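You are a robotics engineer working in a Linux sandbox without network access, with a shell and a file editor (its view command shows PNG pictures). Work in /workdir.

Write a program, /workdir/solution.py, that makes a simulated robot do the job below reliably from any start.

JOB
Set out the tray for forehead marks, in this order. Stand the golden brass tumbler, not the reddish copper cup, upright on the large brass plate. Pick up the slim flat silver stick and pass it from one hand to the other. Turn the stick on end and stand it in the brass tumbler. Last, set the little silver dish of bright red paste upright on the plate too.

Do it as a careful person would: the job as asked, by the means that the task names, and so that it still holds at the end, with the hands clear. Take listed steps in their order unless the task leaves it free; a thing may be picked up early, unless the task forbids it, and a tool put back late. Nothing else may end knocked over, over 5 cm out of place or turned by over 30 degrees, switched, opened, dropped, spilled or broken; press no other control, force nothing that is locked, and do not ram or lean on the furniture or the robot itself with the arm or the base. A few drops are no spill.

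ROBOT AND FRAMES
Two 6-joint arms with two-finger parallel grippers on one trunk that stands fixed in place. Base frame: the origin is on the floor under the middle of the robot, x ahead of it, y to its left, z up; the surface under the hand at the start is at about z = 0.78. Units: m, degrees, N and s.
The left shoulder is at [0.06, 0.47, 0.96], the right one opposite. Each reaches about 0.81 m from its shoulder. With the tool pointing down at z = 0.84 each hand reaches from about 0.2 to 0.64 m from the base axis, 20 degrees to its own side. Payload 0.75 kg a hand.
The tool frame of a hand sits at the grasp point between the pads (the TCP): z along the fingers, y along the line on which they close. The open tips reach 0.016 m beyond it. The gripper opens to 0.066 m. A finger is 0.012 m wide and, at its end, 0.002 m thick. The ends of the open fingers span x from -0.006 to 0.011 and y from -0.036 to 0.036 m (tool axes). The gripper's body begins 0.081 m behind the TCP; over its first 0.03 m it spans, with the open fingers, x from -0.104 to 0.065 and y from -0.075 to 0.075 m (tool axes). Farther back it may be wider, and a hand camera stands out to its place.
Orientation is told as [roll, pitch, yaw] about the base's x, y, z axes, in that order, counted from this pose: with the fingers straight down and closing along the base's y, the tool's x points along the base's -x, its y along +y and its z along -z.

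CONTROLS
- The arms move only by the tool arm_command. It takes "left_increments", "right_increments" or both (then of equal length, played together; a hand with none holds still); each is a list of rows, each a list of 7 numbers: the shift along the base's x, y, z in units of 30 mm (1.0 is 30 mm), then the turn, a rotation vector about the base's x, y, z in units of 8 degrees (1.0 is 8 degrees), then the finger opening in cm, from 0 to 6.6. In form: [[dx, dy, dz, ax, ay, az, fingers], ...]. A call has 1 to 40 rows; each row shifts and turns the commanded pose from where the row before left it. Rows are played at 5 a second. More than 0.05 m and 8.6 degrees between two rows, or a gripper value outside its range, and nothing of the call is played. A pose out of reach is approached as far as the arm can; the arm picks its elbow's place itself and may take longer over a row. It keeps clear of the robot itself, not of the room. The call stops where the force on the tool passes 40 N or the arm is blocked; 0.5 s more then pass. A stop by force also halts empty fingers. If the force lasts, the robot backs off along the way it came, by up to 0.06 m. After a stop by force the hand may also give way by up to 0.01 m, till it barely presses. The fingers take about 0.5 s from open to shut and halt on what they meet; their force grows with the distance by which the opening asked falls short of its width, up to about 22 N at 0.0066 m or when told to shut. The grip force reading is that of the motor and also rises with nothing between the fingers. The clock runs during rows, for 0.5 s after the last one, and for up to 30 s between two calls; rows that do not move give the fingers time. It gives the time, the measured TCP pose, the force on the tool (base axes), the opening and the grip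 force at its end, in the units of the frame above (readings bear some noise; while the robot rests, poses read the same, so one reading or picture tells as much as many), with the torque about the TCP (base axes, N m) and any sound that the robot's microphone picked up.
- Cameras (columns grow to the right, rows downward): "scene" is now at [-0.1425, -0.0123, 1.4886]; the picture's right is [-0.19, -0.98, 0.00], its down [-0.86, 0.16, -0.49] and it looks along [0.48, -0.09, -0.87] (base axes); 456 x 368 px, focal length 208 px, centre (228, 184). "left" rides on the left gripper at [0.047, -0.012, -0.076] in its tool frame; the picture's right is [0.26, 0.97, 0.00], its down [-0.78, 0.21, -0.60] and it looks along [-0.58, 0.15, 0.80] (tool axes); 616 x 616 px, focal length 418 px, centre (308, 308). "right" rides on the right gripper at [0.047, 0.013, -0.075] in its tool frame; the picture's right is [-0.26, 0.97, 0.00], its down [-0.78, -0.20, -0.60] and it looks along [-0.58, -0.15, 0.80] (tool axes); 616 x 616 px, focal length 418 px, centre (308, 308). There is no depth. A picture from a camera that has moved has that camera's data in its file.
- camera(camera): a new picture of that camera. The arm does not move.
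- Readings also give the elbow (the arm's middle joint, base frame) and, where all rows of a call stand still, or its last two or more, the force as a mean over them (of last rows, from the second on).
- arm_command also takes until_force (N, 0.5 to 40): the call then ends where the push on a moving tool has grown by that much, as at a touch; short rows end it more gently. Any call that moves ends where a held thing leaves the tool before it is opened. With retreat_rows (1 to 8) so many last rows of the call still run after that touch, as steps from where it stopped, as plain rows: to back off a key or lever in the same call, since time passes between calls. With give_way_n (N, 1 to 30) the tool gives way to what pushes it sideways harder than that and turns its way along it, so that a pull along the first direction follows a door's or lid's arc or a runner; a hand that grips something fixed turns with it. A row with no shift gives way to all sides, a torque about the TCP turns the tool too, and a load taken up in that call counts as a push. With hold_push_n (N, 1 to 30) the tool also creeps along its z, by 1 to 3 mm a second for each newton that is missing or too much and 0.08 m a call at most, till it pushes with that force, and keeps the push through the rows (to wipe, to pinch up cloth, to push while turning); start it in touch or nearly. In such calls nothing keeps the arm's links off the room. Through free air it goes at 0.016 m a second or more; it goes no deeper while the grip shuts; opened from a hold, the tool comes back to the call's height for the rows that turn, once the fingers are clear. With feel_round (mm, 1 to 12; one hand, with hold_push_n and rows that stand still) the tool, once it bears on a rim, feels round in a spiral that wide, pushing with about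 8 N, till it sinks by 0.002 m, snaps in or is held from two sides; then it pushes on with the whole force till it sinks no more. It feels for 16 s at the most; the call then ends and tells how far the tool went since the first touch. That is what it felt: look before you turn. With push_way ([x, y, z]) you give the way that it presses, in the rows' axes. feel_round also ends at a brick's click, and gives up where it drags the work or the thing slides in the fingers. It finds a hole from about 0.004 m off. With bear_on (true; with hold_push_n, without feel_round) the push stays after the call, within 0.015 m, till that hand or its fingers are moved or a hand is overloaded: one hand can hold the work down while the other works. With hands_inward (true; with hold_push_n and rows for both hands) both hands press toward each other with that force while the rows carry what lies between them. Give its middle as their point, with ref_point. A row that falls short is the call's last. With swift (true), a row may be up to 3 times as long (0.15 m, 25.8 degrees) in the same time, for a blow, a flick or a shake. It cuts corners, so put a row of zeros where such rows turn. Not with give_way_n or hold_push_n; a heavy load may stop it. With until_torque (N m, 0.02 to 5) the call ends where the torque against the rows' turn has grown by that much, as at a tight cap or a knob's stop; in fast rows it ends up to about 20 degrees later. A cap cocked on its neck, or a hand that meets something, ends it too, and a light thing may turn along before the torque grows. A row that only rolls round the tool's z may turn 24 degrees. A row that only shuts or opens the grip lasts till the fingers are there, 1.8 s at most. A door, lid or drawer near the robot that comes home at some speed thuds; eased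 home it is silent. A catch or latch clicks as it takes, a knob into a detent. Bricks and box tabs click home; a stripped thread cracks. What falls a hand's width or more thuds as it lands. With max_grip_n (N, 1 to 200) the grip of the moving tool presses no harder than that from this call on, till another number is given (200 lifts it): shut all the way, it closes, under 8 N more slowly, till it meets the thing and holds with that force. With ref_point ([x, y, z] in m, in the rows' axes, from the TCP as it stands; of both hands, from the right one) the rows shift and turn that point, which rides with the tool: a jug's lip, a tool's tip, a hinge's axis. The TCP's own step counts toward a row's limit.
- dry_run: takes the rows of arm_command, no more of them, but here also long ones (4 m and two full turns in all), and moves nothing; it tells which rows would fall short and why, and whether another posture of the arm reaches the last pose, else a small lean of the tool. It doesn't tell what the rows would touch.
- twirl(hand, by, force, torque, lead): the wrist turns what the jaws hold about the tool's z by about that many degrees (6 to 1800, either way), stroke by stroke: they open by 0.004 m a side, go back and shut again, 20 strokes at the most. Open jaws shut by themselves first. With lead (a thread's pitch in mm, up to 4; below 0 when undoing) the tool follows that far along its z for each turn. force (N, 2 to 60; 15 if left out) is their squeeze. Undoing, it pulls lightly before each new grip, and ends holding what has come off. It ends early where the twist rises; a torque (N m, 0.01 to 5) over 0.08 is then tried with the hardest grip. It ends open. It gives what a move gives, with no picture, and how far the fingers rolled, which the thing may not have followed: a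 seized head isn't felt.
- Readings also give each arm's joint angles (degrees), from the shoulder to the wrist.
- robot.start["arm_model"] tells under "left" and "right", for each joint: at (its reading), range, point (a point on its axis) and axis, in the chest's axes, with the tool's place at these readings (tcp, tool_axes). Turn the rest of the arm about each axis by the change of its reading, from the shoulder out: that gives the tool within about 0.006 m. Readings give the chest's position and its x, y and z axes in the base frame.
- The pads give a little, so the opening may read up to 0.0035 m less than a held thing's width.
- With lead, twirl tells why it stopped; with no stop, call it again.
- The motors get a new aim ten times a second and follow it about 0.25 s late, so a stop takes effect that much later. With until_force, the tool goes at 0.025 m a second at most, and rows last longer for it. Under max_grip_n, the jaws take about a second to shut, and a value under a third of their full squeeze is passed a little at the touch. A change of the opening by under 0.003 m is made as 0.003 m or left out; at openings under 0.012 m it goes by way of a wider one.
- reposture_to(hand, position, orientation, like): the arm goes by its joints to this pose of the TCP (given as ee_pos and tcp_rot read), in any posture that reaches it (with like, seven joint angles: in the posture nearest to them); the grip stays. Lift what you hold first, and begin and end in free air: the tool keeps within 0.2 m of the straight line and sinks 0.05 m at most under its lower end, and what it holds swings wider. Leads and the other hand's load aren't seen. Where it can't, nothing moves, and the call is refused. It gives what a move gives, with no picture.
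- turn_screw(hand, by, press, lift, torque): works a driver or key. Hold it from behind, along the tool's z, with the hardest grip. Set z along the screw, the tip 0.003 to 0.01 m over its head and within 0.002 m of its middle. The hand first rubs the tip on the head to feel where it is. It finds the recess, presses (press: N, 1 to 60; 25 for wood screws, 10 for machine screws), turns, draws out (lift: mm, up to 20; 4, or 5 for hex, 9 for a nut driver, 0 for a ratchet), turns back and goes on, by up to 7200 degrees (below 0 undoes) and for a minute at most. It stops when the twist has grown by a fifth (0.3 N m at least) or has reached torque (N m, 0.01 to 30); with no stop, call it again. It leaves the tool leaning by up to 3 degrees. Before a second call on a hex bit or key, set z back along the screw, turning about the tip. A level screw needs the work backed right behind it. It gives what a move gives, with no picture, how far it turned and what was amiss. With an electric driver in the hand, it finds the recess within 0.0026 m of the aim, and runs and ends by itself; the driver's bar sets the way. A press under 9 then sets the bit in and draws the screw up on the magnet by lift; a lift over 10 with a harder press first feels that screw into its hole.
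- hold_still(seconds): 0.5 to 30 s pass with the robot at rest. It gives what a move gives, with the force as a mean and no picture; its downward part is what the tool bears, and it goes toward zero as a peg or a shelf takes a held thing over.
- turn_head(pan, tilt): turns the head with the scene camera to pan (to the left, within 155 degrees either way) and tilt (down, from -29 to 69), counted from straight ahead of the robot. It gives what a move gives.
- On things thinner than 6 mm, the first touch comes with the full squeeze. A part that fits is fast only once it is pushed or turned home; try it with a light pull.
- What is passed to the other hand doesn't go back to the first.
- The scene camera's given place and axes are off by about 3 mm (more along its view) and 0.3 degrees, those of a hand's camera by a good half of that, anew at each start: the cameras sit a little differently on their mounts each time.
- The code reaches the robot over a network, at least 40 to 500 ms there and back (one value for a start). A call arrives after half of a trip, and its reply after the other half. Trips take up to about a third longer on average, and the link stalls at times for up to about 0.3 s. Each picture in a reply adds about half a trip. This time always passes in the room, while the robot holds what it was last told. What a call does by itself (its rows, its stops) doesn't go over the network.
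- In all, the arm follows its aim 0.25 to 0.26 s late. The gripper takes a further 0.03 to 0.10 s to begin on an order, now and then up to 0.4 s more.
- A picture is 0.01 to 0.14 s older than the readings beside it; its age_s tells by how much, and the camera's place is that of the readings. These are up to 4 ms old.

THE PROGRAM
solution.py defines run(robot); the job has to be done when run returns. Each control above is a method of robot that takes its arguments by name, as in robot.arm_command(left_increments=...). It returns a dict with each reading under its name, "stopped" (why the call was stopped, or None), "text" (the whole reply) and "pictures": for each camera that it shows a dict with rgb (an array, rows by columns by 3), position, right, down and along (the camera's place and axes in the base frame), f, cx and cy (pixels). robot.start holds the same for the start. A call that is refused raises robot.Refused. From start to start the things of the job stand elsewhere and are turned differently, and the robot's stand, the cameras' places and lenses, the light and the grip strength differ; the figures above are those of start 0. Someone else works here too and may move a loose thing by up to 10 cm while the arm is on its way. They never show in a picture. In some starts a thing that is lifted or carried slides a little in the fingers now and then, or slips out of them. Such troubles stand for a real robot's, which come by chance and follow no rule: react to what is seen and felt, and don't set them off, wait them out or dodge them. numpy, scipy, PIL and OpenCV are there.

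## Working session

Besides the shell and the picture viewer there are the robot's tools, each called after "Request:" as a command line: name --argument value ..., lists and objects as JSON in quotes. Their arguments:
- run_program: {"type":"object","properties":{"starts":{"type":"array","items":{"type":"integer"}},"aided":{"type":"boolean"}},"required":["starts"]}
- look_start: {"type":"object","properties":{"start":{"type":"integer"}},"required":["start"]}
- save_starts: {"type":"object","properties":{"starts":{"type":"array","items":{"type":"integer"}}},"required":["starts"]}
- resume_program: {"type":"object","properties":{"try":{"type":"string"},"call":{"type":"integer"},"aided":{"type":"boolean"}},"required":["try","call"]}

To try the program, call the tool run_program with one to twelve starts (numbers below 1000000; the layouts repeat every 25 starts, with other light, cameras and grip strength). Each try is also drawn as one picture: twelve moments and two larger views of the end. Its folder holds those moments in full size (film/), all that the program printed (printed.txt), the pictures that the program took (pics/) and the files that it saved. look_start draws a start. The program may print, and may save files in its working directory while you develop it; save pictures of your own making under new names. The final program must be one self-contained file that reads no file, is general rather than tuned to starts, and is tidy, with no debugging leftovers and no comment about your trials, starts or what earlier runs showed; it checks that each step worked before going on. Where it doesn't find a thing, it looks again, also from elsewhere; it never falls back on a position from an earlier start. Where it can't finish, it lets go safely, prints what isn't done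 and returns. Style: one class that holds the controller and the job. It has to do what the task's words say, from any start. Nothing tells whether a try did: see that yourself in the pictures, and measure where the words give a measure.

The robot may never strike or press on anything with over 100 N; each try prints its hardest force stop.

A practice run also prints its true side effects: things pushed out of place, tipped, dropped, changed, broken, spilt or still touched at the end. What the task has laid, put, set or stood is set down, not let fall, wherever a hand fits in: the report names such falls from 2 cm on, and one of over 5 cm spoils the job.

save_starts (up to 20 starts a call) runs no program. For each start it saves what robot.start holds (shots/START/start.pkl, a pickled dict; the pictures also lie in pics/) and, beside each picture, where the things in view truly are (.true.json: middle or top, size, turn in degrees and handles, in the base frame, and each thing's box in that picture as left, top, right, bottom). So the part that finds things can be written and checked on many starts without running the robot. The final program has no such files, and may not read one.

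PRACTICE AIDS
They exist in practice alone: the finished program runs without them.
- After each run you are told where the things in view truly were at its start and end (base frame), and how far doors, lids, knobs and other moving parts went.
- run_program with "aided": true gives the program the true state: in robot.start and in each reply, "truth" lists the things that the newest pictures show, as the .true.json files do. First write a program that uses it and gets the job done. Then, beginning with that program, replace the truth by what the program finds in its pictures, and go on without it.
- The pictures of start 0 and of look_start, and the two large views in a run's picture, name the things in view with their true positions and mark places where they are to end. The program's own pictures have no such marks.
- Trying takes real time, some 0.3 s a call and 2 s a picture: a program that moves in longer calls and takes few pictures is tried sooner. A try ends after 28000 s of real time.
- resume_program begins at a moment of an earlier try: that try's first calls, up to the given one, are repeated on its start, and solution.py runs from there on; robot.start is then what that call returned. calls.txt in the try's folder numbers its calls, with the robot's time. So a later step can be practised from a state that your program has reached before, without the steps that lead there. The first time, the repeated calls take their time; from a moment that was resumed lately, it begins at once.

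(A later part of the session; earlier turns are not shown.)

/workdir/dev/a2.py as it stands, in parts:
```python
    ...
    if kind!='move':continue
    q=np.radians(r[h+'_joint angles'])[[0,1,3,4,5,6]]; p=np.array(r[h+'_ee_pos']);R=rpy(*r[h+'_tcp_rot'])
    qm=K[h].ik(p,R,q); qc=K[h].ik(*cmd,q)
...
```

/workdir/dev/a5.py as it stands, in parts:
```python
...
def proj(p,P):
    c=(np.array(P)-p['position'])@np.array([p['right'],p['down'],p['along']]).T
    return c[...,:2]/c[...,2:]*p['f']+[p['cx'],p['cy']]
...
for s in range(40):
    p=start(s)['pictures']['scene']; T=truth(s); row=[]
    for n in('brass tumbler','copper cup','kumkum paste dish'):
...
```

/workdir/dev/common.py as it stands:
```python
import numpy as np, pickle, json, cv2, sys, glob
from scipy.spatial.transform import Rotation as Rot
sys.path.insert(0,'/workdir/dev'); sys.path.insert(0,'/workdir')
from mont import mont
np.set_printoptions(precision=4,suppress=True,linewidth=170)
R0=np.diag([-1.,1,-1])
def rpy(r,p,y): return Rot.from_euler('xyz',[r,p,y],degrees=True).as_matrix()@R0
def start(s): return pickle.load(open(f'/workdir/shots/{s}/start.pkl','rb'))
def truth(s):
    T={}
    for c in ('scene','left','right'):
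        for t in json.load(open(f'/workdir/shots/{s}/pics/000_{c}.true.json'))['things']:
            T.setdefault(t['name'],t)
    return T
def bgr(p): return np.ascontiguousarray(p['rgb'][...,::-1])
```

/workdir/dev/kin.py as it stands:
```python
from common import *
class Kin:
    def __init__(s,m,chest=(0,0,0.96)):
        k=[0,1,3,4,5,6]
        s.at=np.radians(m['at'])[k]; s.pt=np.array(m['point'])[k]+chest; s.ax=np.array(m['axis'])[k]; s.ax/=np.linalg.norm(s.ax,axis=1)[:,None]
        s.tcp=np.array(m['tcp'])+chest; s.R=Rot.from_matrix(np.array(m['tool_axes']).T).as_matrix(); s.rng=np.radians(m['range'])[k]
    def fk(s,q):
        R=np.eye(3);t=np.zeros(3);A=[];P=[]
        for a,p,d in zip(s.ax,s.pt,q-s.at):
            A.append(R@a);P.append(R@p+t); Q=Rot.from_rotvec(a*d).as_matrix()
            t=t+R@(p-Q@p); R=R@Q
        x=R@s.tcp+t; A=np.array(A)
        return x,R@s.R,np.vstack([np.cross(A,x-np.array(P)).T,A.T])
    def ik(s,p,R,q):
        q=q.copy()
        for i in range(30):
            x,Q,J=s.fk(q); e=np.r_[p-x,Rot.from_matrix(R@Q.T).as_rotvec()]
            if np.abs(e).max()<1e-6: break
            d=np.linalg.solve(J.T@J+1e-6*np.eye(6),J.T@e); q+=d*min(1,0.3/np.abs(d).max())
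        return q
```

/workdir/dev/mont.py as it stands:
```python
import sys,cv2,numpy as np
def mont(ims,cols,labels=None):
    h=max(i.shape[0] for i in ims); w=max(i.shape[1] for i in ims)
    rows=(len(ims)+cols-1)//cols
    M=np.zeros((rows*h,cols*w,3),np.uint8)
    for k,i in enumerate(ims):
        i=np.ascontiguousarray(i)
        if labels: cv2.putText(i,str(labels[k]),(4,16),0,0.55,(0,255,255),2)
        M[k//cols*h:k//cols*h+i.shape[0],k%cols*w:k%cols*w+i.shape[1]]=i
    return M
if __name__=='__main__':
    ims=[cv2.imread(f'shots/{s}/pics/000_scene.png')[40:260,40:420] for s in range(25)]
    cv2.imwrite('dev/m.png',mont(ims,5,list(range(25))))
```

View /workdir/dev/m.png

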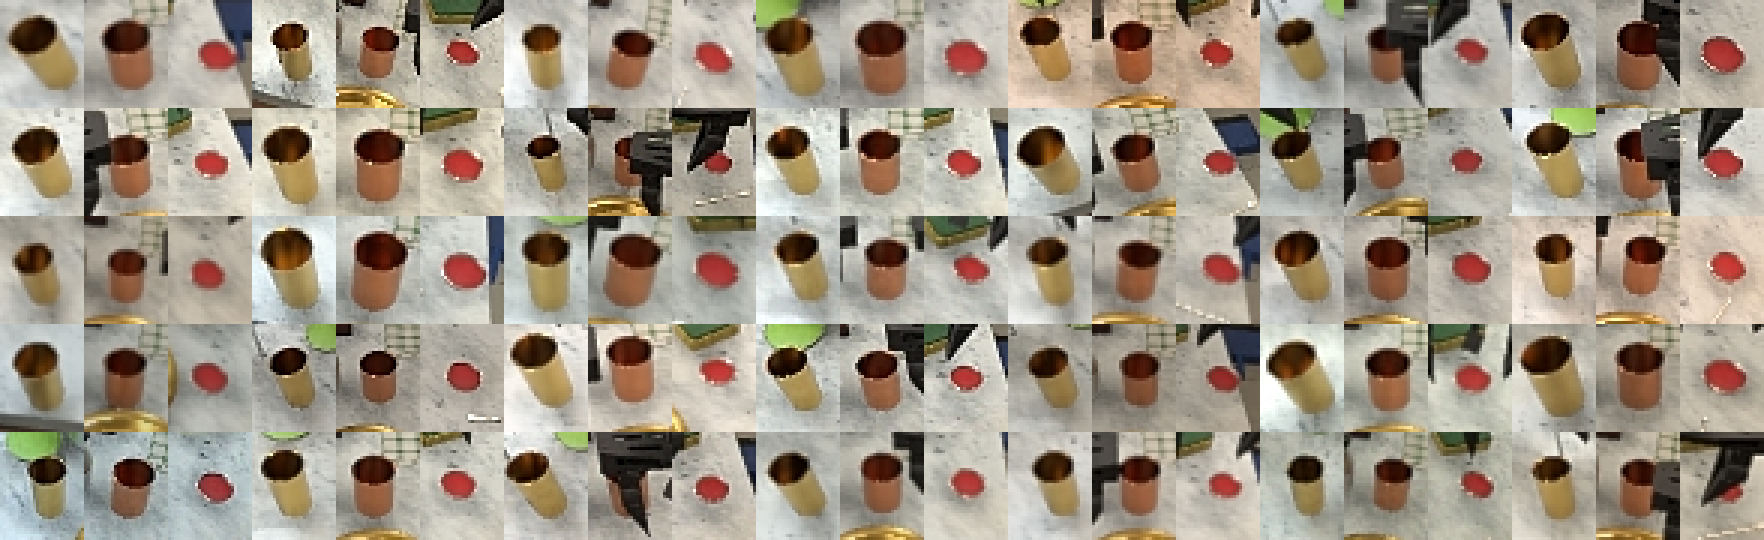

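```bash
cd /workdir
cat > dev/a6.py <<'E'
from kin import *
np.set_printoptions(precision=0)
m=start(0)['arm_model']; K={h:Kin(m[h]) for h in m}
def O(yaw,tilt): return rpy(0,-tilt,yaw)
def path(h,poses):
    q=K[h].at.copy(); p0=K[h].tcp; y0=t0=0
    for p,y,t in poses:
        lo=999
        for s in np.linspace(0,1,25):
            q=K[h].ik(p0+s*(np.array(p)-p0),O(y0+s*(y-y0),t0+s*(t-t0)),q); lo=min(lo,abs(np.degrees(q[4])))
        p0,y0,t0=np.array(p),y,t
        print(h,p,y,t,np.degrees(q),'minpitch %.0f'%lo,'err %.1f'%(np.linalg.norm(K[h].fk(q)[0]-p)*1e3))
path('left',[((.253,.228,.95),-55,20),((.253,.228,.865),-55,20),((.304,.341,.865),-55,20),((.459,.359,.865),-55,20),((.28,.065,.87),-55,20),((.40,-.005,.91),-55,20),((.39,0.01,1.0),-55,10),((.39,0.01,1.0),-55,15)])
for x,y in((.3,-.1),(.36,-.05),(.36,-.12),(.3,0)):
  for t in (45,55,65):
    path('left',[((x,y,.92),-90,t)])
    a=np.radians(t)
    path('right',[((x,y-.045*np.sin(a),.92-.045*np.cos(a)),90,90-t)])
path('right',[((.368,-.194,.85),90,20),((.368,-.194,.797),90,20),((.433,-.273,.797),90,20),((.55,-.225,.797),90,20),((.47,.015,.82),90,20),((.33,0,.80),90,20),((.22,-.2,.797),90,0),((.22,-.25,1.05),0,0),((.22,-.25,1.05),0,-20)])
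E
python3 dev/a6.py
```

```text
left (0.253, 0.228, 0.95) -55 20 [ 50. -17. 132.   2.  45.  -6.] minpitch 45 err 0.0
left (0.253, 0.228, 0.865) -55 20 [ 50.  -6. 141.   4.  25.  -8.] minpitch 25 err 0.0
left (0.304, 0.341, 0.865) -55 20 [ 20. -10. 145.  23.  30. -54.] minpitch 25 err 0.0
left (0.459, 0.359, 0.865) -55 20 [  9.  13. 115.  23.  40. -62.] minpitch 30 err 0.0
left (0.28, 0.065, 0.87) -55 20 [ 63.  17. 107.  -4.  36.  11.] minpitch 32 err 0.0
left (0.4, -0.005, 0.91) -55 20 [54. 36. 68.  0. 57. -1.] minpitch 36 err 0.0
left (0.39, 0.01, 1.0) -55 10 [54. 39. 44.  0. 88. -1.] minpitch 57 err 0.0
left (0.39, 0.01, 1.0) -55 15 [54. 33. 54.  0. 78. -1.] minpitch 78 err 0.0
left (0.3, -0.1, 0.92) -90 45 [ 61.  33.  79.  40.  33. -57.] minpitch 32 err 0.0
right (0.3, np.float64(-0.13181980515339464), np.float64(0.8881801948466054)) 90 45 [  39.    9.  128.   74.   35. -111.] minpitch 25 err 0.0
left (0.3, -0.1, 0.92) -90 55 [ 59.  32.  87.  70.  26. -86.] minpitch 20 err 0.0
right (0.3, np.float64(-0.13686184199300463), np.float64(0.894189060364203)) 90 35 [ 42.   7. 123.  48.  35. -85.] minpitch 33 err 0.0
left (0.3, -0.1, 0.92) -90 65 [  58.   33.   93.  102.   29. -119.] minpitch 11 err 0.0
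right (0.3, np.float64(-0.14078385041664926), np.float64(0.9009821782216686)) 90 25 [ 46.   7. 117.  27.  41. -63.] minpitch 41 err 0.0
left (0.36, -0.05, 0.92) -90 45 [ 52.  32.  82.  46.  37. -69.] minpitch 34 err 0.0
right (0.36, np.float64(-0.08181980515339464), np.float64(0.8881801948466054)) 90 45 [  39.   20.  110.   65.   37. -100.] minpitch 29 err 0.0
left (0.36, -0.05, 0.92) -90 55 [ 50.  31.  89.  71.  34. -93.] minpitch 24 err 0.0
right (0.36, np.float64(-0.08686184199300463), np.float64(0.894189060364203)) 90 35 [ 42.  19. 105.  42.  39. -78.] minpitch 37 err 0.0
left (0.36, -0.05, 0.92) -90 65 [  48.   32.   94.   96.   37. -118.] minpitch 16 err 0.0
right (0.36, np.float64(-0.09078385041664924), np.float64(0.9009821782216686)) 90 25 [ 44.  19.  99.  24.  47. -60.] minpitch 47 err 0.0
left (0.36, -0.12, 0.92) -90 45 [ 56.  43.  61.  36.  42. -54.] minpitch 39 err 0.0
right (0.36, np.float64(-0.15181980515339463), np.float64(0.8881801948466054)) 90 45 [  31.   14.  119.   66.   42. -110.] minpitch 30 err 0.0
left (0.36, -0.12, 0.92) -90 55 [ 55.  41.  71.  59.  33. -76.] minpitch 27 err 0.0
right (0.36, np.float64(-0.15686184199300462), np.float64(0.894189060364203)) 90 35 [ 33.  12. 115.  46.  41. -89.] minpitch 38 err 0.0
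left (0.36, -0.12, 0.92) -90 65 [  54.   41.   77.   87.   32. -104.] minpitch 17 err 0.0
right (0.36, np.float64(-0.16078385041664925), np.float64(0.9009821782216686)) 90 25 [ 37.  12. 110.  28.  46. -71.] minpitch 46 err 0.0
left (0.3, 0, 0.92) -90 45 [ 54.  19. 104.  56.  30. -79.] minpitch 28 err 0.0
right (0.3, np.float64(-0.03181980515339464), np.float64(0.8881801948466054)) 90 45 [ 51.  19. 112.  68.  29. -95.] minpitch 23 err 0.0
left (0.3, 0, 0.92) -90 55 [  52.   19.  110.   85.   30. -109.] minpitch 19 err 0.0
right (0.3, np.float64(-0.03686184199300463), np.float64(0.894189060364203)) 90 35 [ 53.  18. 106.  39.  33. -66.] minpitch 33 err 0.0
left (0.3, 0, 0.92) -90 65 [  50.   21.  114.  109.   38. -133.] minpitch 11 err 0.0
right (0.3, np.float64(-0.040783850416649246), np.float64(0.9009821782216686)) 90 25 [ 55.  19.  99.  21.  43. -48.] minpitch 43 err 0.0
right (0.368, -0.194, 0.85) 90 20 [ 34.  16. 114.  25.  41. -74.] minpitch 41 err 0.0
right (0.368, -0.194, 0.797) 90 20 [ 34.  24. 115.  31.  33. -81.] minpitch 33 err 0.0
right (0.433, -0.273, 0.797) 90 20 [ 19.  27. 110.  30.  41. -93.] minpitch 33 err 0.0
right (0.55, -0.225, 0.797) 90 20 [ 20.  46.  72.  23.  57. -82.] minpitch 41 err 0.0
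right (0.47, 0.015, 0.82) 90 20 [ 45.  60.  40.  15.  66. -49.] minpitch 56 err 0.0
right (0.33, 0, 0.8) 90 20 [ 56.  39.  85.  17.  41. -45.] minpitch 41 err 0.0
right (0.22, -0.2, 0.797) 90 0 [ 59.  14. 128.  -0.  37. -31.] minpitch 37 err 0.0
right (0.22, -0.25, 1.05) 0 0 [ 54. -16. 109.   0.  87.  54.] minpitch 37 err 0.0
right (0.22, -0.25, 1.05) 0 -20 [ 44.  -8. 103.  14.  99.  44.] minpitch 87 err 0.0
```

```bash
cd /workdir; cat > dev/vis.py <<'E'
from types import SimpleNamespace

import cv2
import numpy as np
from scipy.ndimage import gaussian_filter1d, map_coordinates
from scipy.optimize import least_squares
from scipy.spatial.transform import Rotation

UP = np.array([0.0, 0.0, 1.0])
COUNTER = 0.78
OPEN = 0.066

PLATE = SimpleNamespace(name="plate", radius=0.115, height=0.0225)
TUMBLER = SimpleNamespace(name="tumbler", radius=0.0285, height=0.092)
DISH = SimpleNamespace(name="dish", radius=0.027, height=0.012)

FINGER_OUTLINE = np.array([[[0.0081, 0.0, 0.0165], [0.0150, 0.0080, -0.0060]],
                           [[0.0081, 0.0, 0.0165], [-0.0015, 0.0, 0.0165]],
                           [[-0.0015, 0.0, 0.0165], [-0.0060, 0.0, -0.0100]]])
FINGER_HULL = np.array([[0.010, -0.001, 0.018], [-0.004, -0.001, 0.018], [-0.020, -0.001, -0.065],
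                        [0.028, -0.001, -0.045], [0.030, 0.024, -0.045], [-0.018, 0.024, -0.065],
                        [0.010, 0.003, 0.018]])


def unit(v):
    return v / np.linalg.norm(v, axis=-1, keepdims=True)


def ramp(x, zero, one):
    return np.clip((x - zero) / (one - zero), 0.0, 1.0)


def project(view, points):
    """Pixel (column, row) of points in the base frame."""
    local = (np.asarray(points) - view.origin) @ view.axes.T
    return local[..., :2] / np.maximum(local[..., 2:], 1e-3) * view.f + view.centre


def sample(image, pixels):
    return map_coordinates(image, [pixels[..., 1], pixels[..., 0]], order=1, mode="nearest")


def visible(view, pixels):
    return map_coordinates(view.free, [pixels[..., 1], pixels[..., 0]], order=0, cval=0) > 0


def from_above(view, image, middle, half, cell):
    """The picture as a map of the level plane through `middle`: columns along x, rows along y."""
    corner = middle - [half, half, 0.0] - view.origin
    camera = np.array([[view.f, 0, view.centre[0]], [0, view.f, view.centre[1]], [0, 0, 1]])
    to_pixels = camera @ view.axes @ np.column_stack([[cell, 0, 0], [0, cell, 0], corner])
    size = int(2 * half / cell) + 1
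    blur = 0.35 * cell * view.f / np.linalg.norm(middle - view.origin)
    flags = cv2.WARP_INVERSE_MAP | cv2.INTER_LINEAR
    ahead = np.add.outer(np.arange(size) * to_pixels[2, 1], np.arange(size) * to_pixels[2, 0]) > -to_pixels[2, 2]
    seen = cv2.warpPerspective(view.free, to_pixels, (size, size), flags=flags) * ahead
    return cv2.warpPerspective(cv2.GaussianBlur(image, (0, 0), blur), to_pixels, (size, size), flags=flags), seen


def white_point(rgb):
    """Colour of the pale, neutral counter that fills much of a picture."""
    pixels = rgb[::4, ::4].reshape(-1, 3).astype(np.float32)
    top, low = pixels.max(axis=1), pixels.min(axis=1)
    pale = (low > 0.68 * top) & (top < 250)
    return np.median(pixels[pale & (top >= np.percentile(top[pale], 65))], axis=0)


def colour_maps(rgb):
    hue, saturation, _ = cv2.split(cv2.cvtColor(cv2.GaussianBlur(rgb, (0, 0), 0.7), cv2.COLOR_RGB2HSV))
    hue = (hue + 180) % 360 - 180
    brass = ramp(hue, 17, 26) * ramp(hue, 72, 62) * ramp(saturation, 0.18, 0.34)
    red = ramp(hue, -24, -14) * ramp(hue, 14, 8) * ramp(saturation, 0.3, 0.5)
    return brass, red


def edge_points(view, channel, pixels, normals, reach):
    """For each pixel, the steepest rise of `channel` along its normal, and whether it can be trusted."""
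    offsets = np.linspace(-reach, reach, 2 * int(2 * reach) + 1)
    profile = sample(channel, pixels[:, None] + offsets[:, None] * normals[:, None])
    rise = gaussian_filter1d(profile, max(1.6, reach / 4), axis=1, order=1, mode="nearest")
    best = rise.argmax(axis=1)
    found = pixels + offsets[best, None] * normals
    strength = rise.max(axis=1)
    good = (best > 0) & (best < len(offsets) - 1) & visible(view, found + 2 * normals) & visible(view, found - 2 * normals)
    return found, good & (strength > 0.2 * np.median(strength))


def ring_mean(view, image, middle, half, cell, inner, outer):
    """Map of the mean of `image` over a level ring round each place; NaN where too little of it shows."""
    top, seen = from_above(view, image, middle, half + outer, cell)
    steps = np.arange(-int(outer / cell), int(outer / cell) + 1) * cell
    radius = np.hypot(*np.meshgrid(steps, steps))
    kernel = ((radius >= inner) & (radius <= outer)).astype(np.float32)
    kernel /= kernel.sum()
    total, share = (cv2.filter2D(m.astype(np.float32), -1, kernel) for m in (top * seen, seen))
    mean = np.where(share > 0.3, total / np.maximum(share, 0.01), np.nan)
    first = int(round(outer / cell))
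    size = int(2 * half / cell) + 1
    return mean[first:first + size, first:first + size]


def spot_round(view, thing, near, half):
    """Best match for a round thing's rim within `half` of `near`, at the height of `near`."""
    cell = thing.radius / 14
    half = round(half / cell) * cell + 1e-6

    def mean(image, inner, outer, below=0.0):
        return ring_mean(view, image, near - below * UP, half, cell, inner * thing.radius, outer * thing.radius)

    if thing is PLATE:
        score = mean(view.brass, 0.78, 0.95) - mean(view.brass, 1.07, 1.21)
    elif thing is DISH:
        score = mean(view.red, 0.0, 0.86) - mean(view.red, 1.14, 1.5)
    else:
        shade = view.log[..., 1] + view.log[..., 2]
        mouth = (mean(shade, 1.14, 1.36) - mean(shade, 0.0, 0.86)) / 2
        score = np.minimum(mouth, 1.5) * mean(view.brass, 0.0, 0.57, below=0.025)
    score = cv2.GaussianBlur(np.nan_to_num(score), (0, 0), 1.0)
    row, column = np.unravel_index(score.argmax(), score.shape)
    return near + [column * cell - half, row * cell - half, 0.0], score.max()


def circle(centre, lean, radius, count=96):
    angles = np.linspace(0, 2 * np.pi, count, endpoint=False)
    flat = radius * np.column_stack([np.cos(angles), np.sin(angles), np.zeros(count)])
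    return centre + Rotation.from_rotvec([lean[0], lean[1], 0.0]).apply(flat)


def fit_round(view, thing, guess, height_doubt, lean_doubt):
    """Fits the rim to the picture's edges. Gives its centre, its lean and the share of it that fitted."""
    red, green, blue = cv2.split(view.log)
    channel = {"plate": blue - red, "tumbler": blue, "dish": green - red}[thing.name]
    state = np.r_[guess, 0.0, 0.0]
    size = view.f * thing.radius / np.linalg.norm(guess - view.origin)
    for reach in (0.2, 0.14, 0.08, 0.04, 0.03):
        reach = max(2.0, reach * size * (0.6 if thing is PLATE else 1.0))
        pixels = project(view, circle(state[:3], state[3:], thing.radius))
        along = np.roll(pixels, -1, axis=0) - np.roll(pixels, 1, axis=0)
        normals = unit(along[:, ::-1] * [-1, 1])
        found, good = edge_points(view, channel, pixels, normals, reach)

        def misses(x):
            return np.sum((project(view, circle(x[:3], x[3:], thing.radius)) - found) * normals, axis=1)[good]

        def residuals(x):
            scaled = misses(x) / (0.25 * reach)
            robust = np.sign(scaled) * np.sqrt(np.log1p(scaled ** 2))
            return np.r_[0.5 * robust, (x[:3] - guess) / [0.05, 0.05, height_doubt], x[3:] / lean_doubt]

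        state = least_squares(residuals, state, x_scale=[1, 1, 1, 30, 30], method="lm").x
    fitted = np.abs(misses(state)) < max(1.0, 0.02 * size)
    return SimpleNamespace(centre=state[:3], lean=state[3:], support=fitted.sum() / len(good),
                           shown=visible(view, pixels).mean(), found=found[good])


def finger_points(points, side, opening):
    return (points + [0.0, opening / 2, 0.0]) * [1, side, 1]


def make_view(picture, white, tool=None, opening=None, mount=np.zeros(3)):
    rgb = picture["rgb"].astype(np.float32) / white
    view = SimpleNamespace(origin=np.array(picture["position"], float), f=picture["f"], rgb=rgb,
                           axes=np.array([picture[k] for k in ("right", "down", "along")], float),
                           centre=np.array([picture["cx"], picture["cy"]]) - 0.5,
                           log=np.log(rgb + 0.06), free=np.ones(rgb.shape[:2], np.float32))
    view.brass, view.red = colour_maps(rgb)
    if tool is not None:
        view.tcp, view.tool = tool
        view.origin += view.tool @ mount
        for side in (-1, 1):
            outline = project(view, view.tcp + finger_points(FINGER_HULL, side, opening) @ view.tool.T)
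            cv2.fillConvexPoly(view.free, cv2.convexHull(outline.astype(np.int32)), 0.0)
    return view


def camera_offset(view, opening):
    """How far the hand camera sits from its stated place (tool axes), from the outline of the fingers."""
    steps = np.linspace(0.15, 0.9, 12)[:, None]
    points, ahead = [], []
    for side in (-1, 1):
        for start, end in finger_points(FINGER_OUTLINE, side, opening):
            points.append(start + steps * (end - start))
            ahead.append(points[-1] + 0.05 * (end - start))
    points, ahead = np.vstack(points), np.vstack(ahead)

    def pixels(local, offset):
        return project(view, view.tcp + (local - offset) @ view.tool.T)

    whole = SimpleNamespace(free=np.ones_like(view.free))
    offset = np.zeros(3)
    normals = unit((pixels(ahead, offset) - pixels(points, offset))[:, ::-1] * [-1, 1])
    normals *= np.repeat([1, -1, -1, -1, 1, 1], len(steps))[:, None]
    for reach in (20, 12, 6, 3):
        found, good = edge_points(whole, view.log[..., 0], pixels(points, offset), normals, reach)

        def misses(x):
            return np.r_[np.sum((pixels(points, x) - found) * normals, axis=1)[good], x / 0.002]

        offset = least_squares(misses, offset, loss="cauchy", f_scale=reach / 4, x_scale=0.001).x
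    return offset, found, good, normals, points
E
cat > dev/a7.py <<'E'
from common import *
import vis
from vis import *
V=[]
for s in range(40):
    st=start(s)
    for h in('left','right'):
        p=st['pictures'][h]
        V.append(make_view(p,white_point(p['rgb']),(np.array(st[h+'_ee_pos']),rpy(*st[h+'_tcp_rot'])),0.066))
        v=V[-1]; sg=1 if h=='right' else -1
        # exact tool pose from the camera's
        A=np.array([[-.2561*sg,.9667,0],[-.7757,-.2055*sg,-.5967],[-.5768,-.1529*sg,.8025]])
        v.tool=v.axes.T@A; v.tcp=v.origin-v.tool@[.0472,.0124*sg,-.0755]
for it in range(4):
    O=[camera_offset(v,0.066) for v in V]
    off=np.array([o[0] for o in O]); print('offset mean',off[::2].mean(0)*1e3,off[1::2].mean(0)*1e3,'sd',off.std(0)*1e3)
    if it==3: break
    off=off-off.mean(0)
    F0=vis.FINGER_OUTLINE.copy()
    def res(x):
        F=x.reshape(3,2,3)*1e-3; steps=np.linspace(0.15,0.9,12)[:,None]
        P=np.vstack([a+steps*(b-a) for side in(-1,1) for a,b in finger_points(F,side,0.066)])
        return np.r_[np.concatenate([np.sum((project(v,v.tcp+(P-d)@v.tool.T)-o[1])*o[3],1)[o[2]] for v,o,d in zip(V,O,off)]),(x-F0.ravel()*1e3)*2]
    f=least_squares(res,F0.ravel()*1e3,loss='cauchy'); vis.FINGER_OUTLINE=f.x.reshape(3,2,3)*1e-3
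    print(np.percentile(np.abs(f.fun),[50,80,95]))
print(repr(np.round(vis.FINGER_OUTLINE,4)))
ims=[]
for v,o in list(zip(V,O))[:3]:
    im=np.ascontiguousarray(np.clip(v.rgb[...,::-1]*170,0,255).astype(np.uint8)); im[v.free==0,0]=120
    for u in project(v,v.tcp+(o[4]-o[0])@v.tool.T): cv2.circle(im,tuple(np.round(u).astype(int).tolist()),1,(0,0,255),-1)
    ims.append(im)
cv2.imwrite('dev/m.png',mont(ims,3))
E
python3 dev/a7.py
```

```text
offset mean [0.5092 0.0488 0.7725] [ 0.2753 -0.1154  0.3743] sd [1.5245 1.1045 1.67  ]
[0.2321 0.4857 0.8677]
offset mean [0.341  0.0581 0.3354] [ 0.0933 -0.1132 -0.0266] sd [1.5828 1.0901 1.6765]
[0.2006 0.406  0.7102]
offset mean [0.1008 0.0504 0.1829] [-0.1331 -0.112  -0.2128] sd [1.5661 1.0884 1.6736]
[0.1462 0.4221 0.6373]
offset mean [0.119  0.0504 0.1922] [-0.12   -0.1117 -0.1953] sd [1.5671 1.0874 1.6705]
array([[[ 0.0079,  0.0026,  0.0162],
        [ 0.0125,  0.0114, -0.0056]],

       [[ 0.008 , -0.0001,  0.0156],
        [-0.0016, -0.0003,  0.0152]],

       [[-0.001 , -0.0003,  0.0166],
        [-0.0087,  0.0018, -0.0054]]])
```

View /workdir/dev/m.png

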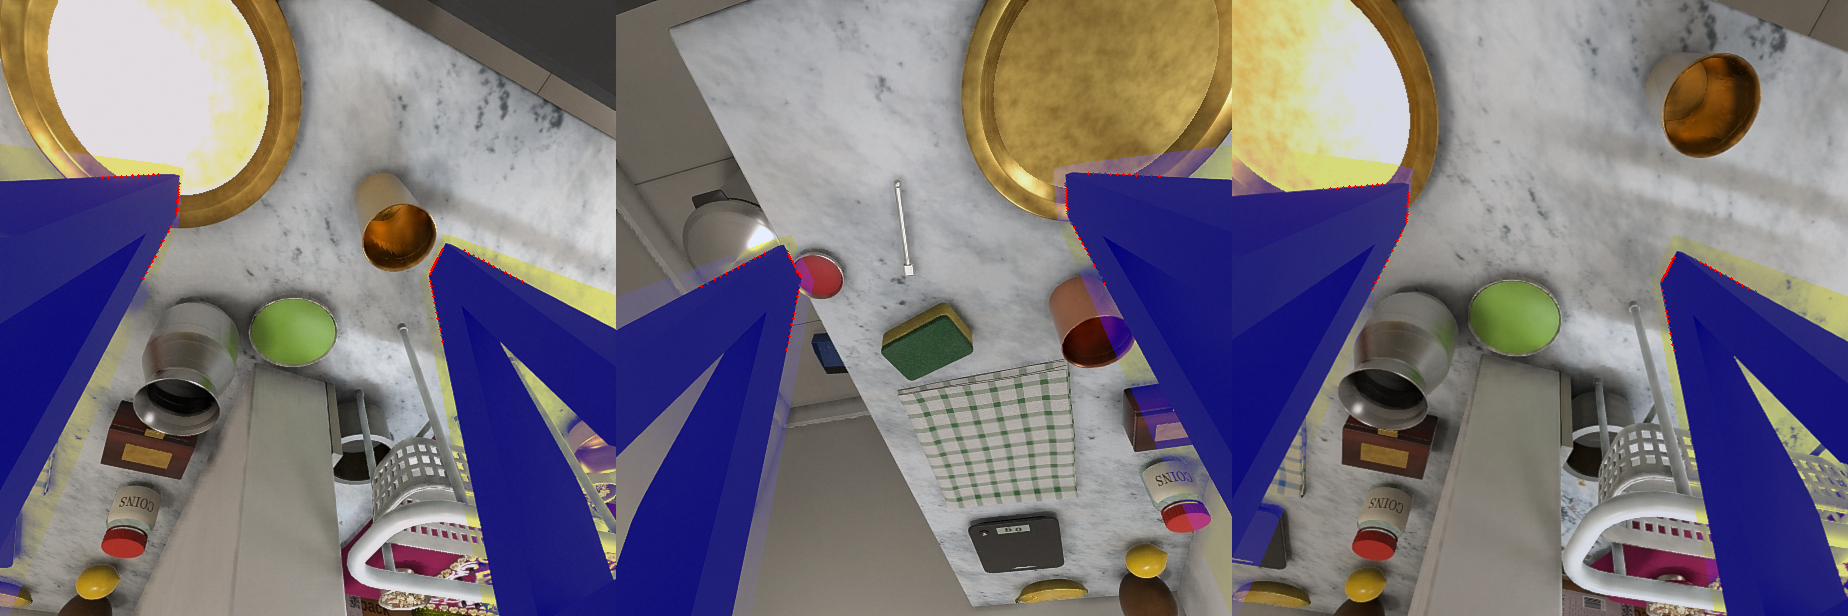

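```bash
cd /workdir; python3 - <<'E'
import re
s=open('dev/vis.py').read()
a=s.index('FINGER_OUTLINE ='); b=s.index('def unit')
s=s[:a]+'''FINGER_OUTLINE = np.array([[[0.0079, 0.0026, 0.0162], [0.0125, 0.0114, -0.0056]],
                           [[0.0080, -0.0001, 0.0156], [-0.0016, -0.0003, 0.0152]],
                           [[-0.0010, -0.0003, 0.0166], [-0.0087, 0.0018, -0.0054]]])
FINGER_HULL = np.array([[0.009, -0.001, 0.017], [-0.003, -0.001, 0.017], [0.009, 0.003, 0.017],
                        [0.022, -0.001, -0.045], [0.022, 0.026, -0.045],
                        [-0.024, 0.003, -0.060], [-0.024, 0.026, -0.060]])


'''+s[b:]
open('dev/vis.py','w').write(s)
E
cat > dev/a8.py <<'E'
from common import *
from vis import *
import time
np.set_printoptions(precision=1)
N={'plate':'brass offering plate','tumbler':'brass tumbler','dish':'kumkum paste dish'}
E={}
for s in range(40):
    st=start(s);T=truth(s); p=st['pictures']['scene']; v=make_view(p,white_point(p['rgb'])); out=''
    for th in(PLATE,TUMBLER,DISH):
        z=COUNTER+th.height; t=np.r_[T[N[th.name]]['centre'][:2],z]
        c,sc=spot_round(v,th,np.array([0.4,0.05,z]),0.45)
        f=fit_round(v,th,c,0.003,0.005)
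        E.setdefault(th.name,[]).append(np.r_[(c-t)[:2]*1e3,(f.centre-t)*1e3,sc*10,f.support*10])
        if np.linalg.norm(c-t)>0.018: print(s,th.name,E[th.name][-1])
for k,e in E.items(): e=np.array(e); print(k,'med',np.median(e,0),'sd',1.48*np.median(np.abs(e-np.median(e,0)),0),'min',e.min(0)[5:])
E
time python3 dev/a8.py
```

```text
plate med [-0.3 -0.   1.4 -0.8 -3.7  8.3  9.4] sd [1.4 2.1 3.7 2.9 1.8 0.2 0.5] min [7.6 8.3]
tumbler med [-5.  -2.3  1.2 -0.5 -1.6 14.7  9.6] sd [5.9 5.1 3.2 3.1 0.5 0.4 0.6] min [12.6  5.7]
dish med [-1.4  0.6 -0.7 -0.7 -1.2  9.   9.3] sd [3.9 4.4 3.5 3.8 0.2 0.4 1. ] min [4.7 6.7]
real	0m10.969s
user	0m11.283s
sys	0m0.252s
```

```bash
cd /workdir; cat > dev/a9.py <<'E'
from common import *
from vis import *
np.set_printoptions(precision=1)
N={'plate':'brass offering plate','tumbler':'brass tumbler','dish':'kumkum paste dish'}
st=start(0);T=truth(0); W={};M={}
for h in('left','right'):
    p=st['pictures'][h]; W[h]=white_point(p['rgb'])
    M[h]=camera_offset(make_view(p,W[h],(np.array(st[h+'_ee_pos']),rpy(*st[h+'_tcp_rot'])),0.066),0.066)[0]; print(M[h]*1e3)
log=pickle.load(open('runs/003_start0/log.pkl','rb')); ims=[]
print(log[0][1].keys())
for i,th in((3,DISH),(4,DISH),(5,DISH),(6,TUMBLER),(7,TUMBLER),(12,PLATE),(12,TUMBLER),(2,PLATE)):
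    h,r=log[i]; p=r['pictures'][h]; sg=1 if h=='right' else -1
    A=np.array([[-.2561*sg,.9667,0],[-.7757,-.2055*sg,-.5967],[-.5768,-.1529*sg,.8025]])
    tool=np.array([p['right'],p['down'],p['along']]).T@A; tcp=p['position']-tool@[.0472,.0124*sg,-.0755]
    v=make_view(p,W[h],(tcp,tool),0.066,M[h]); t=np.r_[T[N[th.name]]['centre'][:2],COUNTER+th.height]
    c,sc=spot_round(v,th,t,0.1); f=fit_round(v,th,c,0.01,0.05)
    print(i,h,th.name,(c-t)*1e3,'%.2f'%sc,(f.centre-t)*1e3,np.degrees(f.lean),'%.2f %.2f'%(f.support,f.shown))
    im=bgr(p)
    for u in project(v,circle(f.centre,f.lean,th.radius)): cv2.circle(im,tuple(np.round(u).astype(int).tolist()),1,(255,255,0),-1)
    u=project(v,f.centre).astype(int); w=int(max(90,1.15*v.f*th.radius/np.linalg.norm(f.centre-v.origin)))
    ims.append(cv2.resize(im[max(0,u[1]-w):u[1]+w,max(0,u[0]-w):u[0]+w],(400,400)))
cv2.imwrite('dev/m.png',mont(ims,4))
E
python3 dev/a9.py
```

```text
[ 0.1 -0.3 -2.2]
[-1.8 -0.3  2.2]
dict_keys(['stopped', 'text', 'taken', 'truth', 'pictures'])
3 right dish [-1.9 -0.   0. ] 0.99 [ 0.8 -0.3 -6.6] [0.6 0.8] 0.97 1.00
4 right dish [-0.   1.9  0. ] 0.99 [-0.8  2.1 -1.9] [-1.1  0.2] 0.97 1.00
5 right dish [-1.9 -1.9  0. ] 0.99 [ 2.  -2.6 -6.6] [0.9 1.4] 0.93 1.00
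6 left tumbler [ 4.1 -6.1  0. ] 1.41 [ 0.9 -4.5  3.1] [ 0.9 -4. ] 0.98 1.00
7 left tumbler [-0.  -4.1  0. ] 1.50 [-1.  -4.4  4.8] [ 0.1 -0.8] 0.98 1.00
12 right plate [-0. -0.  0.] 0.81 [-2.4  0.2  0.4] [0.4 1.1] 0.77 0.77
12 right tumbler [-0.   8.1  0. ] 1.25 [ 0.2 -4.6  5.8] [0.1 0.8] 0.99 1.00
2 right plate [-0. -0.  0.] 0.77 [ 1.6  5.6 -1.7] [1.6 0.5] 0.54 0.54
```

View /workdir/dev/m.png

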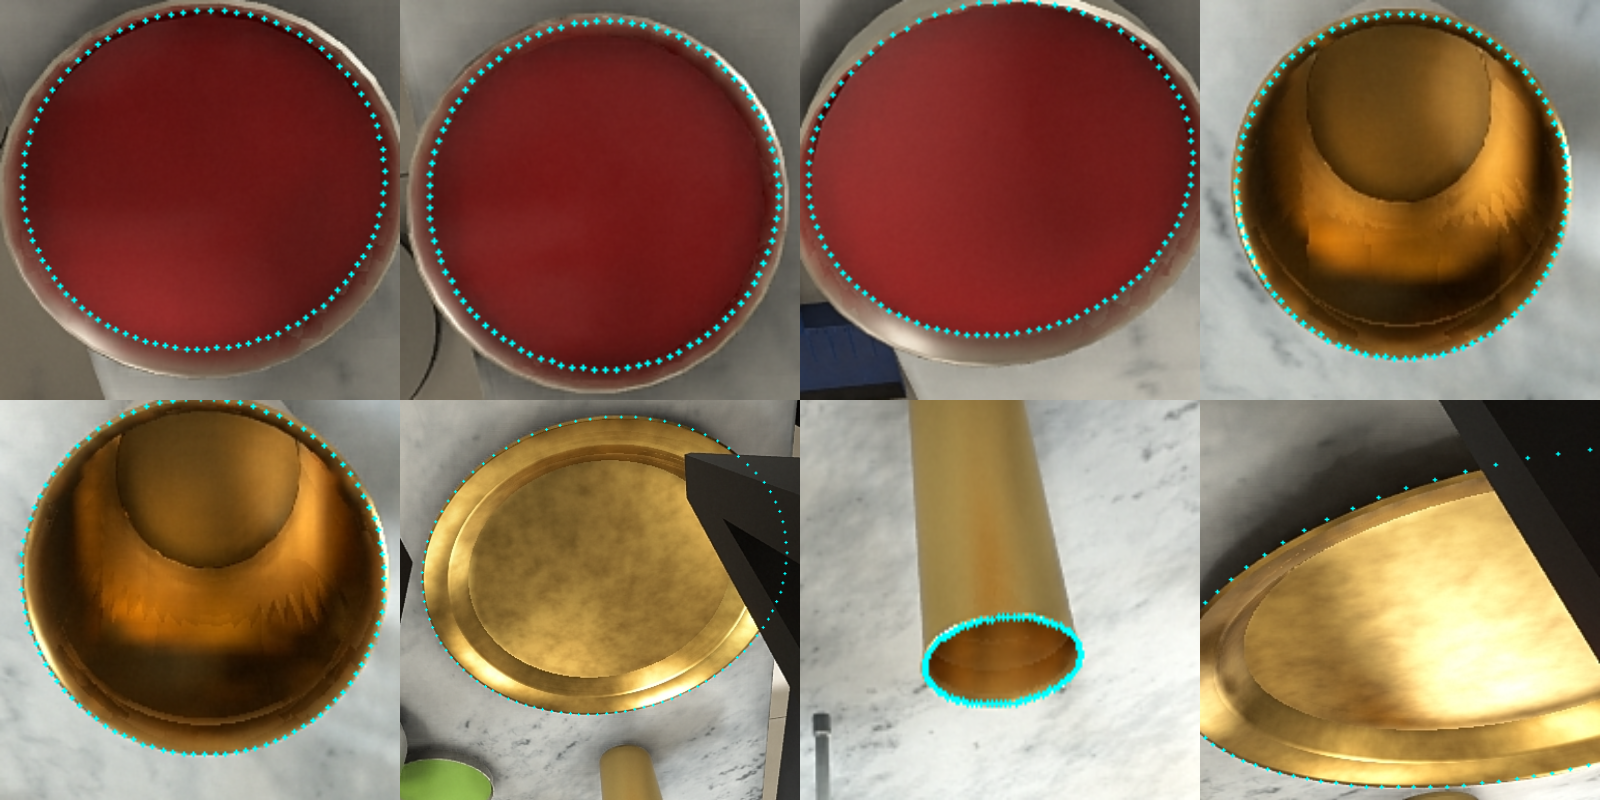

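```bash
cd /workdir; cat >> dev/vis.py <<'E'


STICK_LENGTH = 0.107
STICK_AXIS_HEIGHT = 0.004


def turned(image, degrees, centre, size):
    """`image` resampled so that the direction `degrees` runs along the columns, with `centre` in the middle."""
    c, s = np.cos(np.radians(degrees)), np.sin(np.radians(degrees))
    turn = np.array([[c, -s], [s, c]])
    warp = np.column_stack([turn, centre - turn @ ((np.array(size) - 1) / 2)])
    return cv2.warpAffine(image, warp, size, flags=cv2.WARP_INVERSE_MAP | cv2.INTER_LINEAR), warp


def ridge(image, usable, flank, length):
    """How much brighter each level stretch of `length` cells is than both its flanks."""
    smooth = cv2.blur(image, (length, 3))
    above, below = np.roll(smooth, flank, axis=0), np.roll(smooth, -flank, axis=0)
    clear = cv2.erode(usable, np.ones((2 * flank + 3, length), np.uint8)) > 0.9
    return np.where(clear, np.clip(smooth - np.maximum(above, below), -0.06, 0.16), 0.0).astype(np.float32)


def spot_stick(view, near, half):
    """The lying stick within `half` of `near`: its middle, the heading of its head, and how well it matched."""
    cell = 0.001
    top, seen = from_above(view, view.log[..., 1], near, half + 0.06, cell)
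    grey = from_above(view, view.grey, near, half + 0.06, cell)[0]
    size = top.shape[::-1]
    middle = (np.array(size) - 1) / 2
    best = (-1.0, None, None)
    for degrees in range(0, 180, 3):
        image, warp = turned(np.dstack([top, seen.astype(np.float32), grey]), degrees, middle, size)
        score = cv2.blur(ridge(image[..., 0], image[..., 1], 6, 9) * image[..., 2], (87, 1))
        _, value, _, place = cv2.minMaxLoc(score)
        if value > best[0]:
            best = (value, degrees, warp @ [*place, 1])
    value, degrees, place = best
    return near + np.r_[(place - middle) * cell, 0.0], degrees, value


def stick_template(length, cell):
    """The stick from above, head towards the last column: bright on the dark seam round it."""
    x, y = np.meshgrid(np.arange(-0.066, 0.0661, cell), np.arange(-0.013, 0.0131, cell))
    shaft = np.maximum(np.abs(y) - 0.003, np.abs(x) - length / 2)
    head = np.maximum(np.abs(y) - 0.006, np.abs(x - length / 2 + 0.007) - 0.007)
    distance = np.minimum(shaft, head)
    inside = ramp(distance, 0.0005, -0.0005) * ramp(distance, -0.0045, -0.002)
    seam = ramp(distance, 0.0, 0.001) * ramp(distance, 0.005, 0.002)
    return (inside / inside.sum() - seam / seam.sum()).astype(np.float32)


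def fit_stick(view, guess, degrees):
    cell = 0.0005
    top, seen = from_above(view, view.log[..., 1], guess, 0.11, cell)
    middle = (np.array(top.shape) - 1) / 2
    seen = seen.astype(np.float32)
    level = cv2.GaussianBlur(top * seen, (0, 0), 7) / np.maximum(cv2.GaussianBlur(seen, (0, 0), 7), 0.01)
    relief = np.tanh((top - level) / 0.12) * cv2.erode(seen, np.ones((5, 5)))
    fits = []
    for flip in (0, 180):
        best = (-1.0,)
        for heading in degrees + flip + np.arange(-3, 3.1, 1.0):
            image, warp = turned(relief, heading, middle, (385, 71))
            for length in STICK_LENGTH * np.arange(0.92, 1.09, 0.02):
                template = stick_template(length, cell)
                _, value, _, place = cv2.minMaxLoc(cv2.matchTemplate(image, template, cv2.TM_CCORR))
                if value > best[0]:
                    place = warp @ np.r_[place + (np.array(template.shape[::-1]) - 1) / 2, 1]
                    best = (value, heading, length, guess + np.r_[(place - middle) * cell, 0.0])
        fits.append(best)
    worse, best = sorted(fits, key=lambda fit: fit[0])
    value, heading, length, centre = best
    axis = np.array([np.cos(np.radians(heading)), np.sin(np.radians(heading)), 0.0])
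    shown = visible(view, project(view, centre + np.linspace(-0.55, 0.55, 23)[:, None] * length * axis))
    return SimpleNamespace(centre=centre, heading=heading, axis=axis, length=length, match=value,
                           margin=value - worse[0], whole=shown.all())
E
python3 - <<'E'
s=open('/workdir/dev/vis.py').read()
s=s.replace("    return brass, red\n","    return brass, red, ramp(saturation, 0.42, 0.28)\n").replace("view.brass, view.red = colour_maps","view.brass, view.red, view.grey = colour_maps")
open('/workdir/dev/vis.py','w').write(s)
E
cat > dev/a10.py <<'E'
from common import *
from vis import *
import time
np.set_printoptions(precision=1)
ims=[]
for s in range(40):
    st=start(s);T=truth(s); h='right'; p=st['pictures'][h]
    v=make_view(p,white_point(p['rgb']),(np.array(st[h+'_ee_pos']),rpy(*st[h+'_tcp_rot'])),0.066)
    t=T['silver tilak stick']; t0=time.time()
    c,d,val=spot_stick(v,np.array([0.37,-0.2,0.784]),0.2); t1=time.time(); f=fit_stick(v,c,d)
    print(s,'%.3f'%val,((f.centre-t['centre'])*1e3)[:2],'%.0f'%((f.heading-t['yaw'])%360),'len %.3f match %.2f margin %.3f'%(f.length,f.match,f.margin),f.whole,'%.1f %.1f'%(t1-t0,time.time()-t1) if s<2 else '')
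E
python3 dev/a10.py
```

```text
0 0.160 [-1.5 -3. ] 180 len 0.098 match 0.53 margin 0.039 True 0.3 0.2
1 0.099 [-6.4 -0.3] 175 len 0.103 match 0.89 margin 0.170 True 0.3 0.2
2 0.151 [ -1.4 -11. ] 181 len 0.098 match 0.57 margin 0.062 True 
3 0.160 [-11.1 -24.5] 181 len 0.098 match 0.61 margin 0.085 True 
4 0.152 [-14.1  10.8] 178 len 0.101 match 0.55 margin 0.038 True 
5 0.155 [  9.2 -21.9] 180 len 0.101 match 0.53 margin 0.099 True 
6 0.157 [-5.  -1.6] 183 len 0.103 match 0.43 margin 0.001 True 
7 0.107 [ 20.3 -19.2] 180 len 0.098 match 0.42 margin 0.047 True 
8 0.153 [-1.4  7.4] 181 len 0.098 match 0.46 margin 0.050 True 
9 0.150 [-2.  -1.5] 180 len 0.098 match 0.57 margin 0.068 False 
10 0.126 [-10.2   1.2] 177 len 0.098 match 0.49 margin 0.002 True 
11 0.110 [ 14.1 -35. ] 180 len 0.098 match 0.49 margin 0.061 True 
12 0.132 [  4.3 -29.1] 175 len 0.105 match 0.52 margin 0.045 True 
13 0.153 [  5.5 -17.8] 175 len 0.107 match 0.61 margin 0.080 True 
14 0.159 [360.5 100.6] 324 len 0.116 match 0.61 margin 0.041 True 
15 0.160 [-27.   13.2] 177 len 0.101 match 0.93 margin 0.138 True 
16 0.129 [ 22.8 -11.5] 181 len 0.103 match 0.50 margin 0.032 True 
17 0.126 [-27.4  30.6] 359 len 0.098 match 0.47 margin 0.007 True 
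18 0.152 [ 5.4 -5.7] 179 len 0.103 match 0.69 margin 0.033 True 
19 0.158 [4.2 1.5] 181 len 0.103 match 0.46 margin 0.004 True 
20 0.133 [-6.4 -8.6] 176 len 0.098 match 0.40 margin 0.019 False 
21 0.156 [ 0.  -1.9] 182 len 0.098 match 0.48 margin 0.057 True 
22 0.155 [14.4 -8.9] 1 len 0.109 match 0.46 margin 0.024 True 
23 0.131 [-36.  171.5] 177 len 0.098 match 0.73 margin 0.025 True 
24 0.160 [7. 0.] 181 len 0.103 match 0.82 margin 0.123 True 
25 0.160 [-5.  -2.5] 180 len 0.101 match 0.57 margin 0.056 True 
26 0.160 [-5.9 -1.2] 176 len 0.103 match 0.91 margin 0.185 True 
27 0.147 [-22.3  -7.4] 181 len 0.098 match 0.51 margin 0.052 True 
28 0.158 [-11.1 -25.5] 181 len 0.098 match 0.53 margin 0.047 True 
29 0.160 [-10.5  13.4] 176 len 0.101 match 0.62 margin 0.049 True 
30 0.149 [  5.3 -26.3] 180 len 0.101 match 0.46 margin 0.052 True 
31 0.146 [-4.8  3.4] 183 len 0.103 match 0.48 margin 0.011 True 
32 0.127 [ 14.8 -18.1] 180 len 0.098 match 0.39 margin 0.031 True 
33 0.154 [5.  4.6] 181 len 0.103 match 0.53 margin 0.069 True 
34 0.153 [  3.3 -10.7] 181 len 0.098 match 0.67 margin 0.074 True 
35 0.124 [-9.8 -2.9] 177 len 0.098 match 0.53 margin 0.007 True 
36 0.134 [ 11.1 -28. ] 181 len 0.113 match 0.49 margin 0.066 True 
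37 0.148 [  5.8 -28.3] 176 len 0.107 match 0.47 margin 0.022 True 
38 0.156 [  6.2 -15.5] 176 len 0.107 match 0.57 margin 0.072 True 
39 0.142 [361.9 107.4] 325 len 0.113 match 0.57 margin 0.034 True 
```

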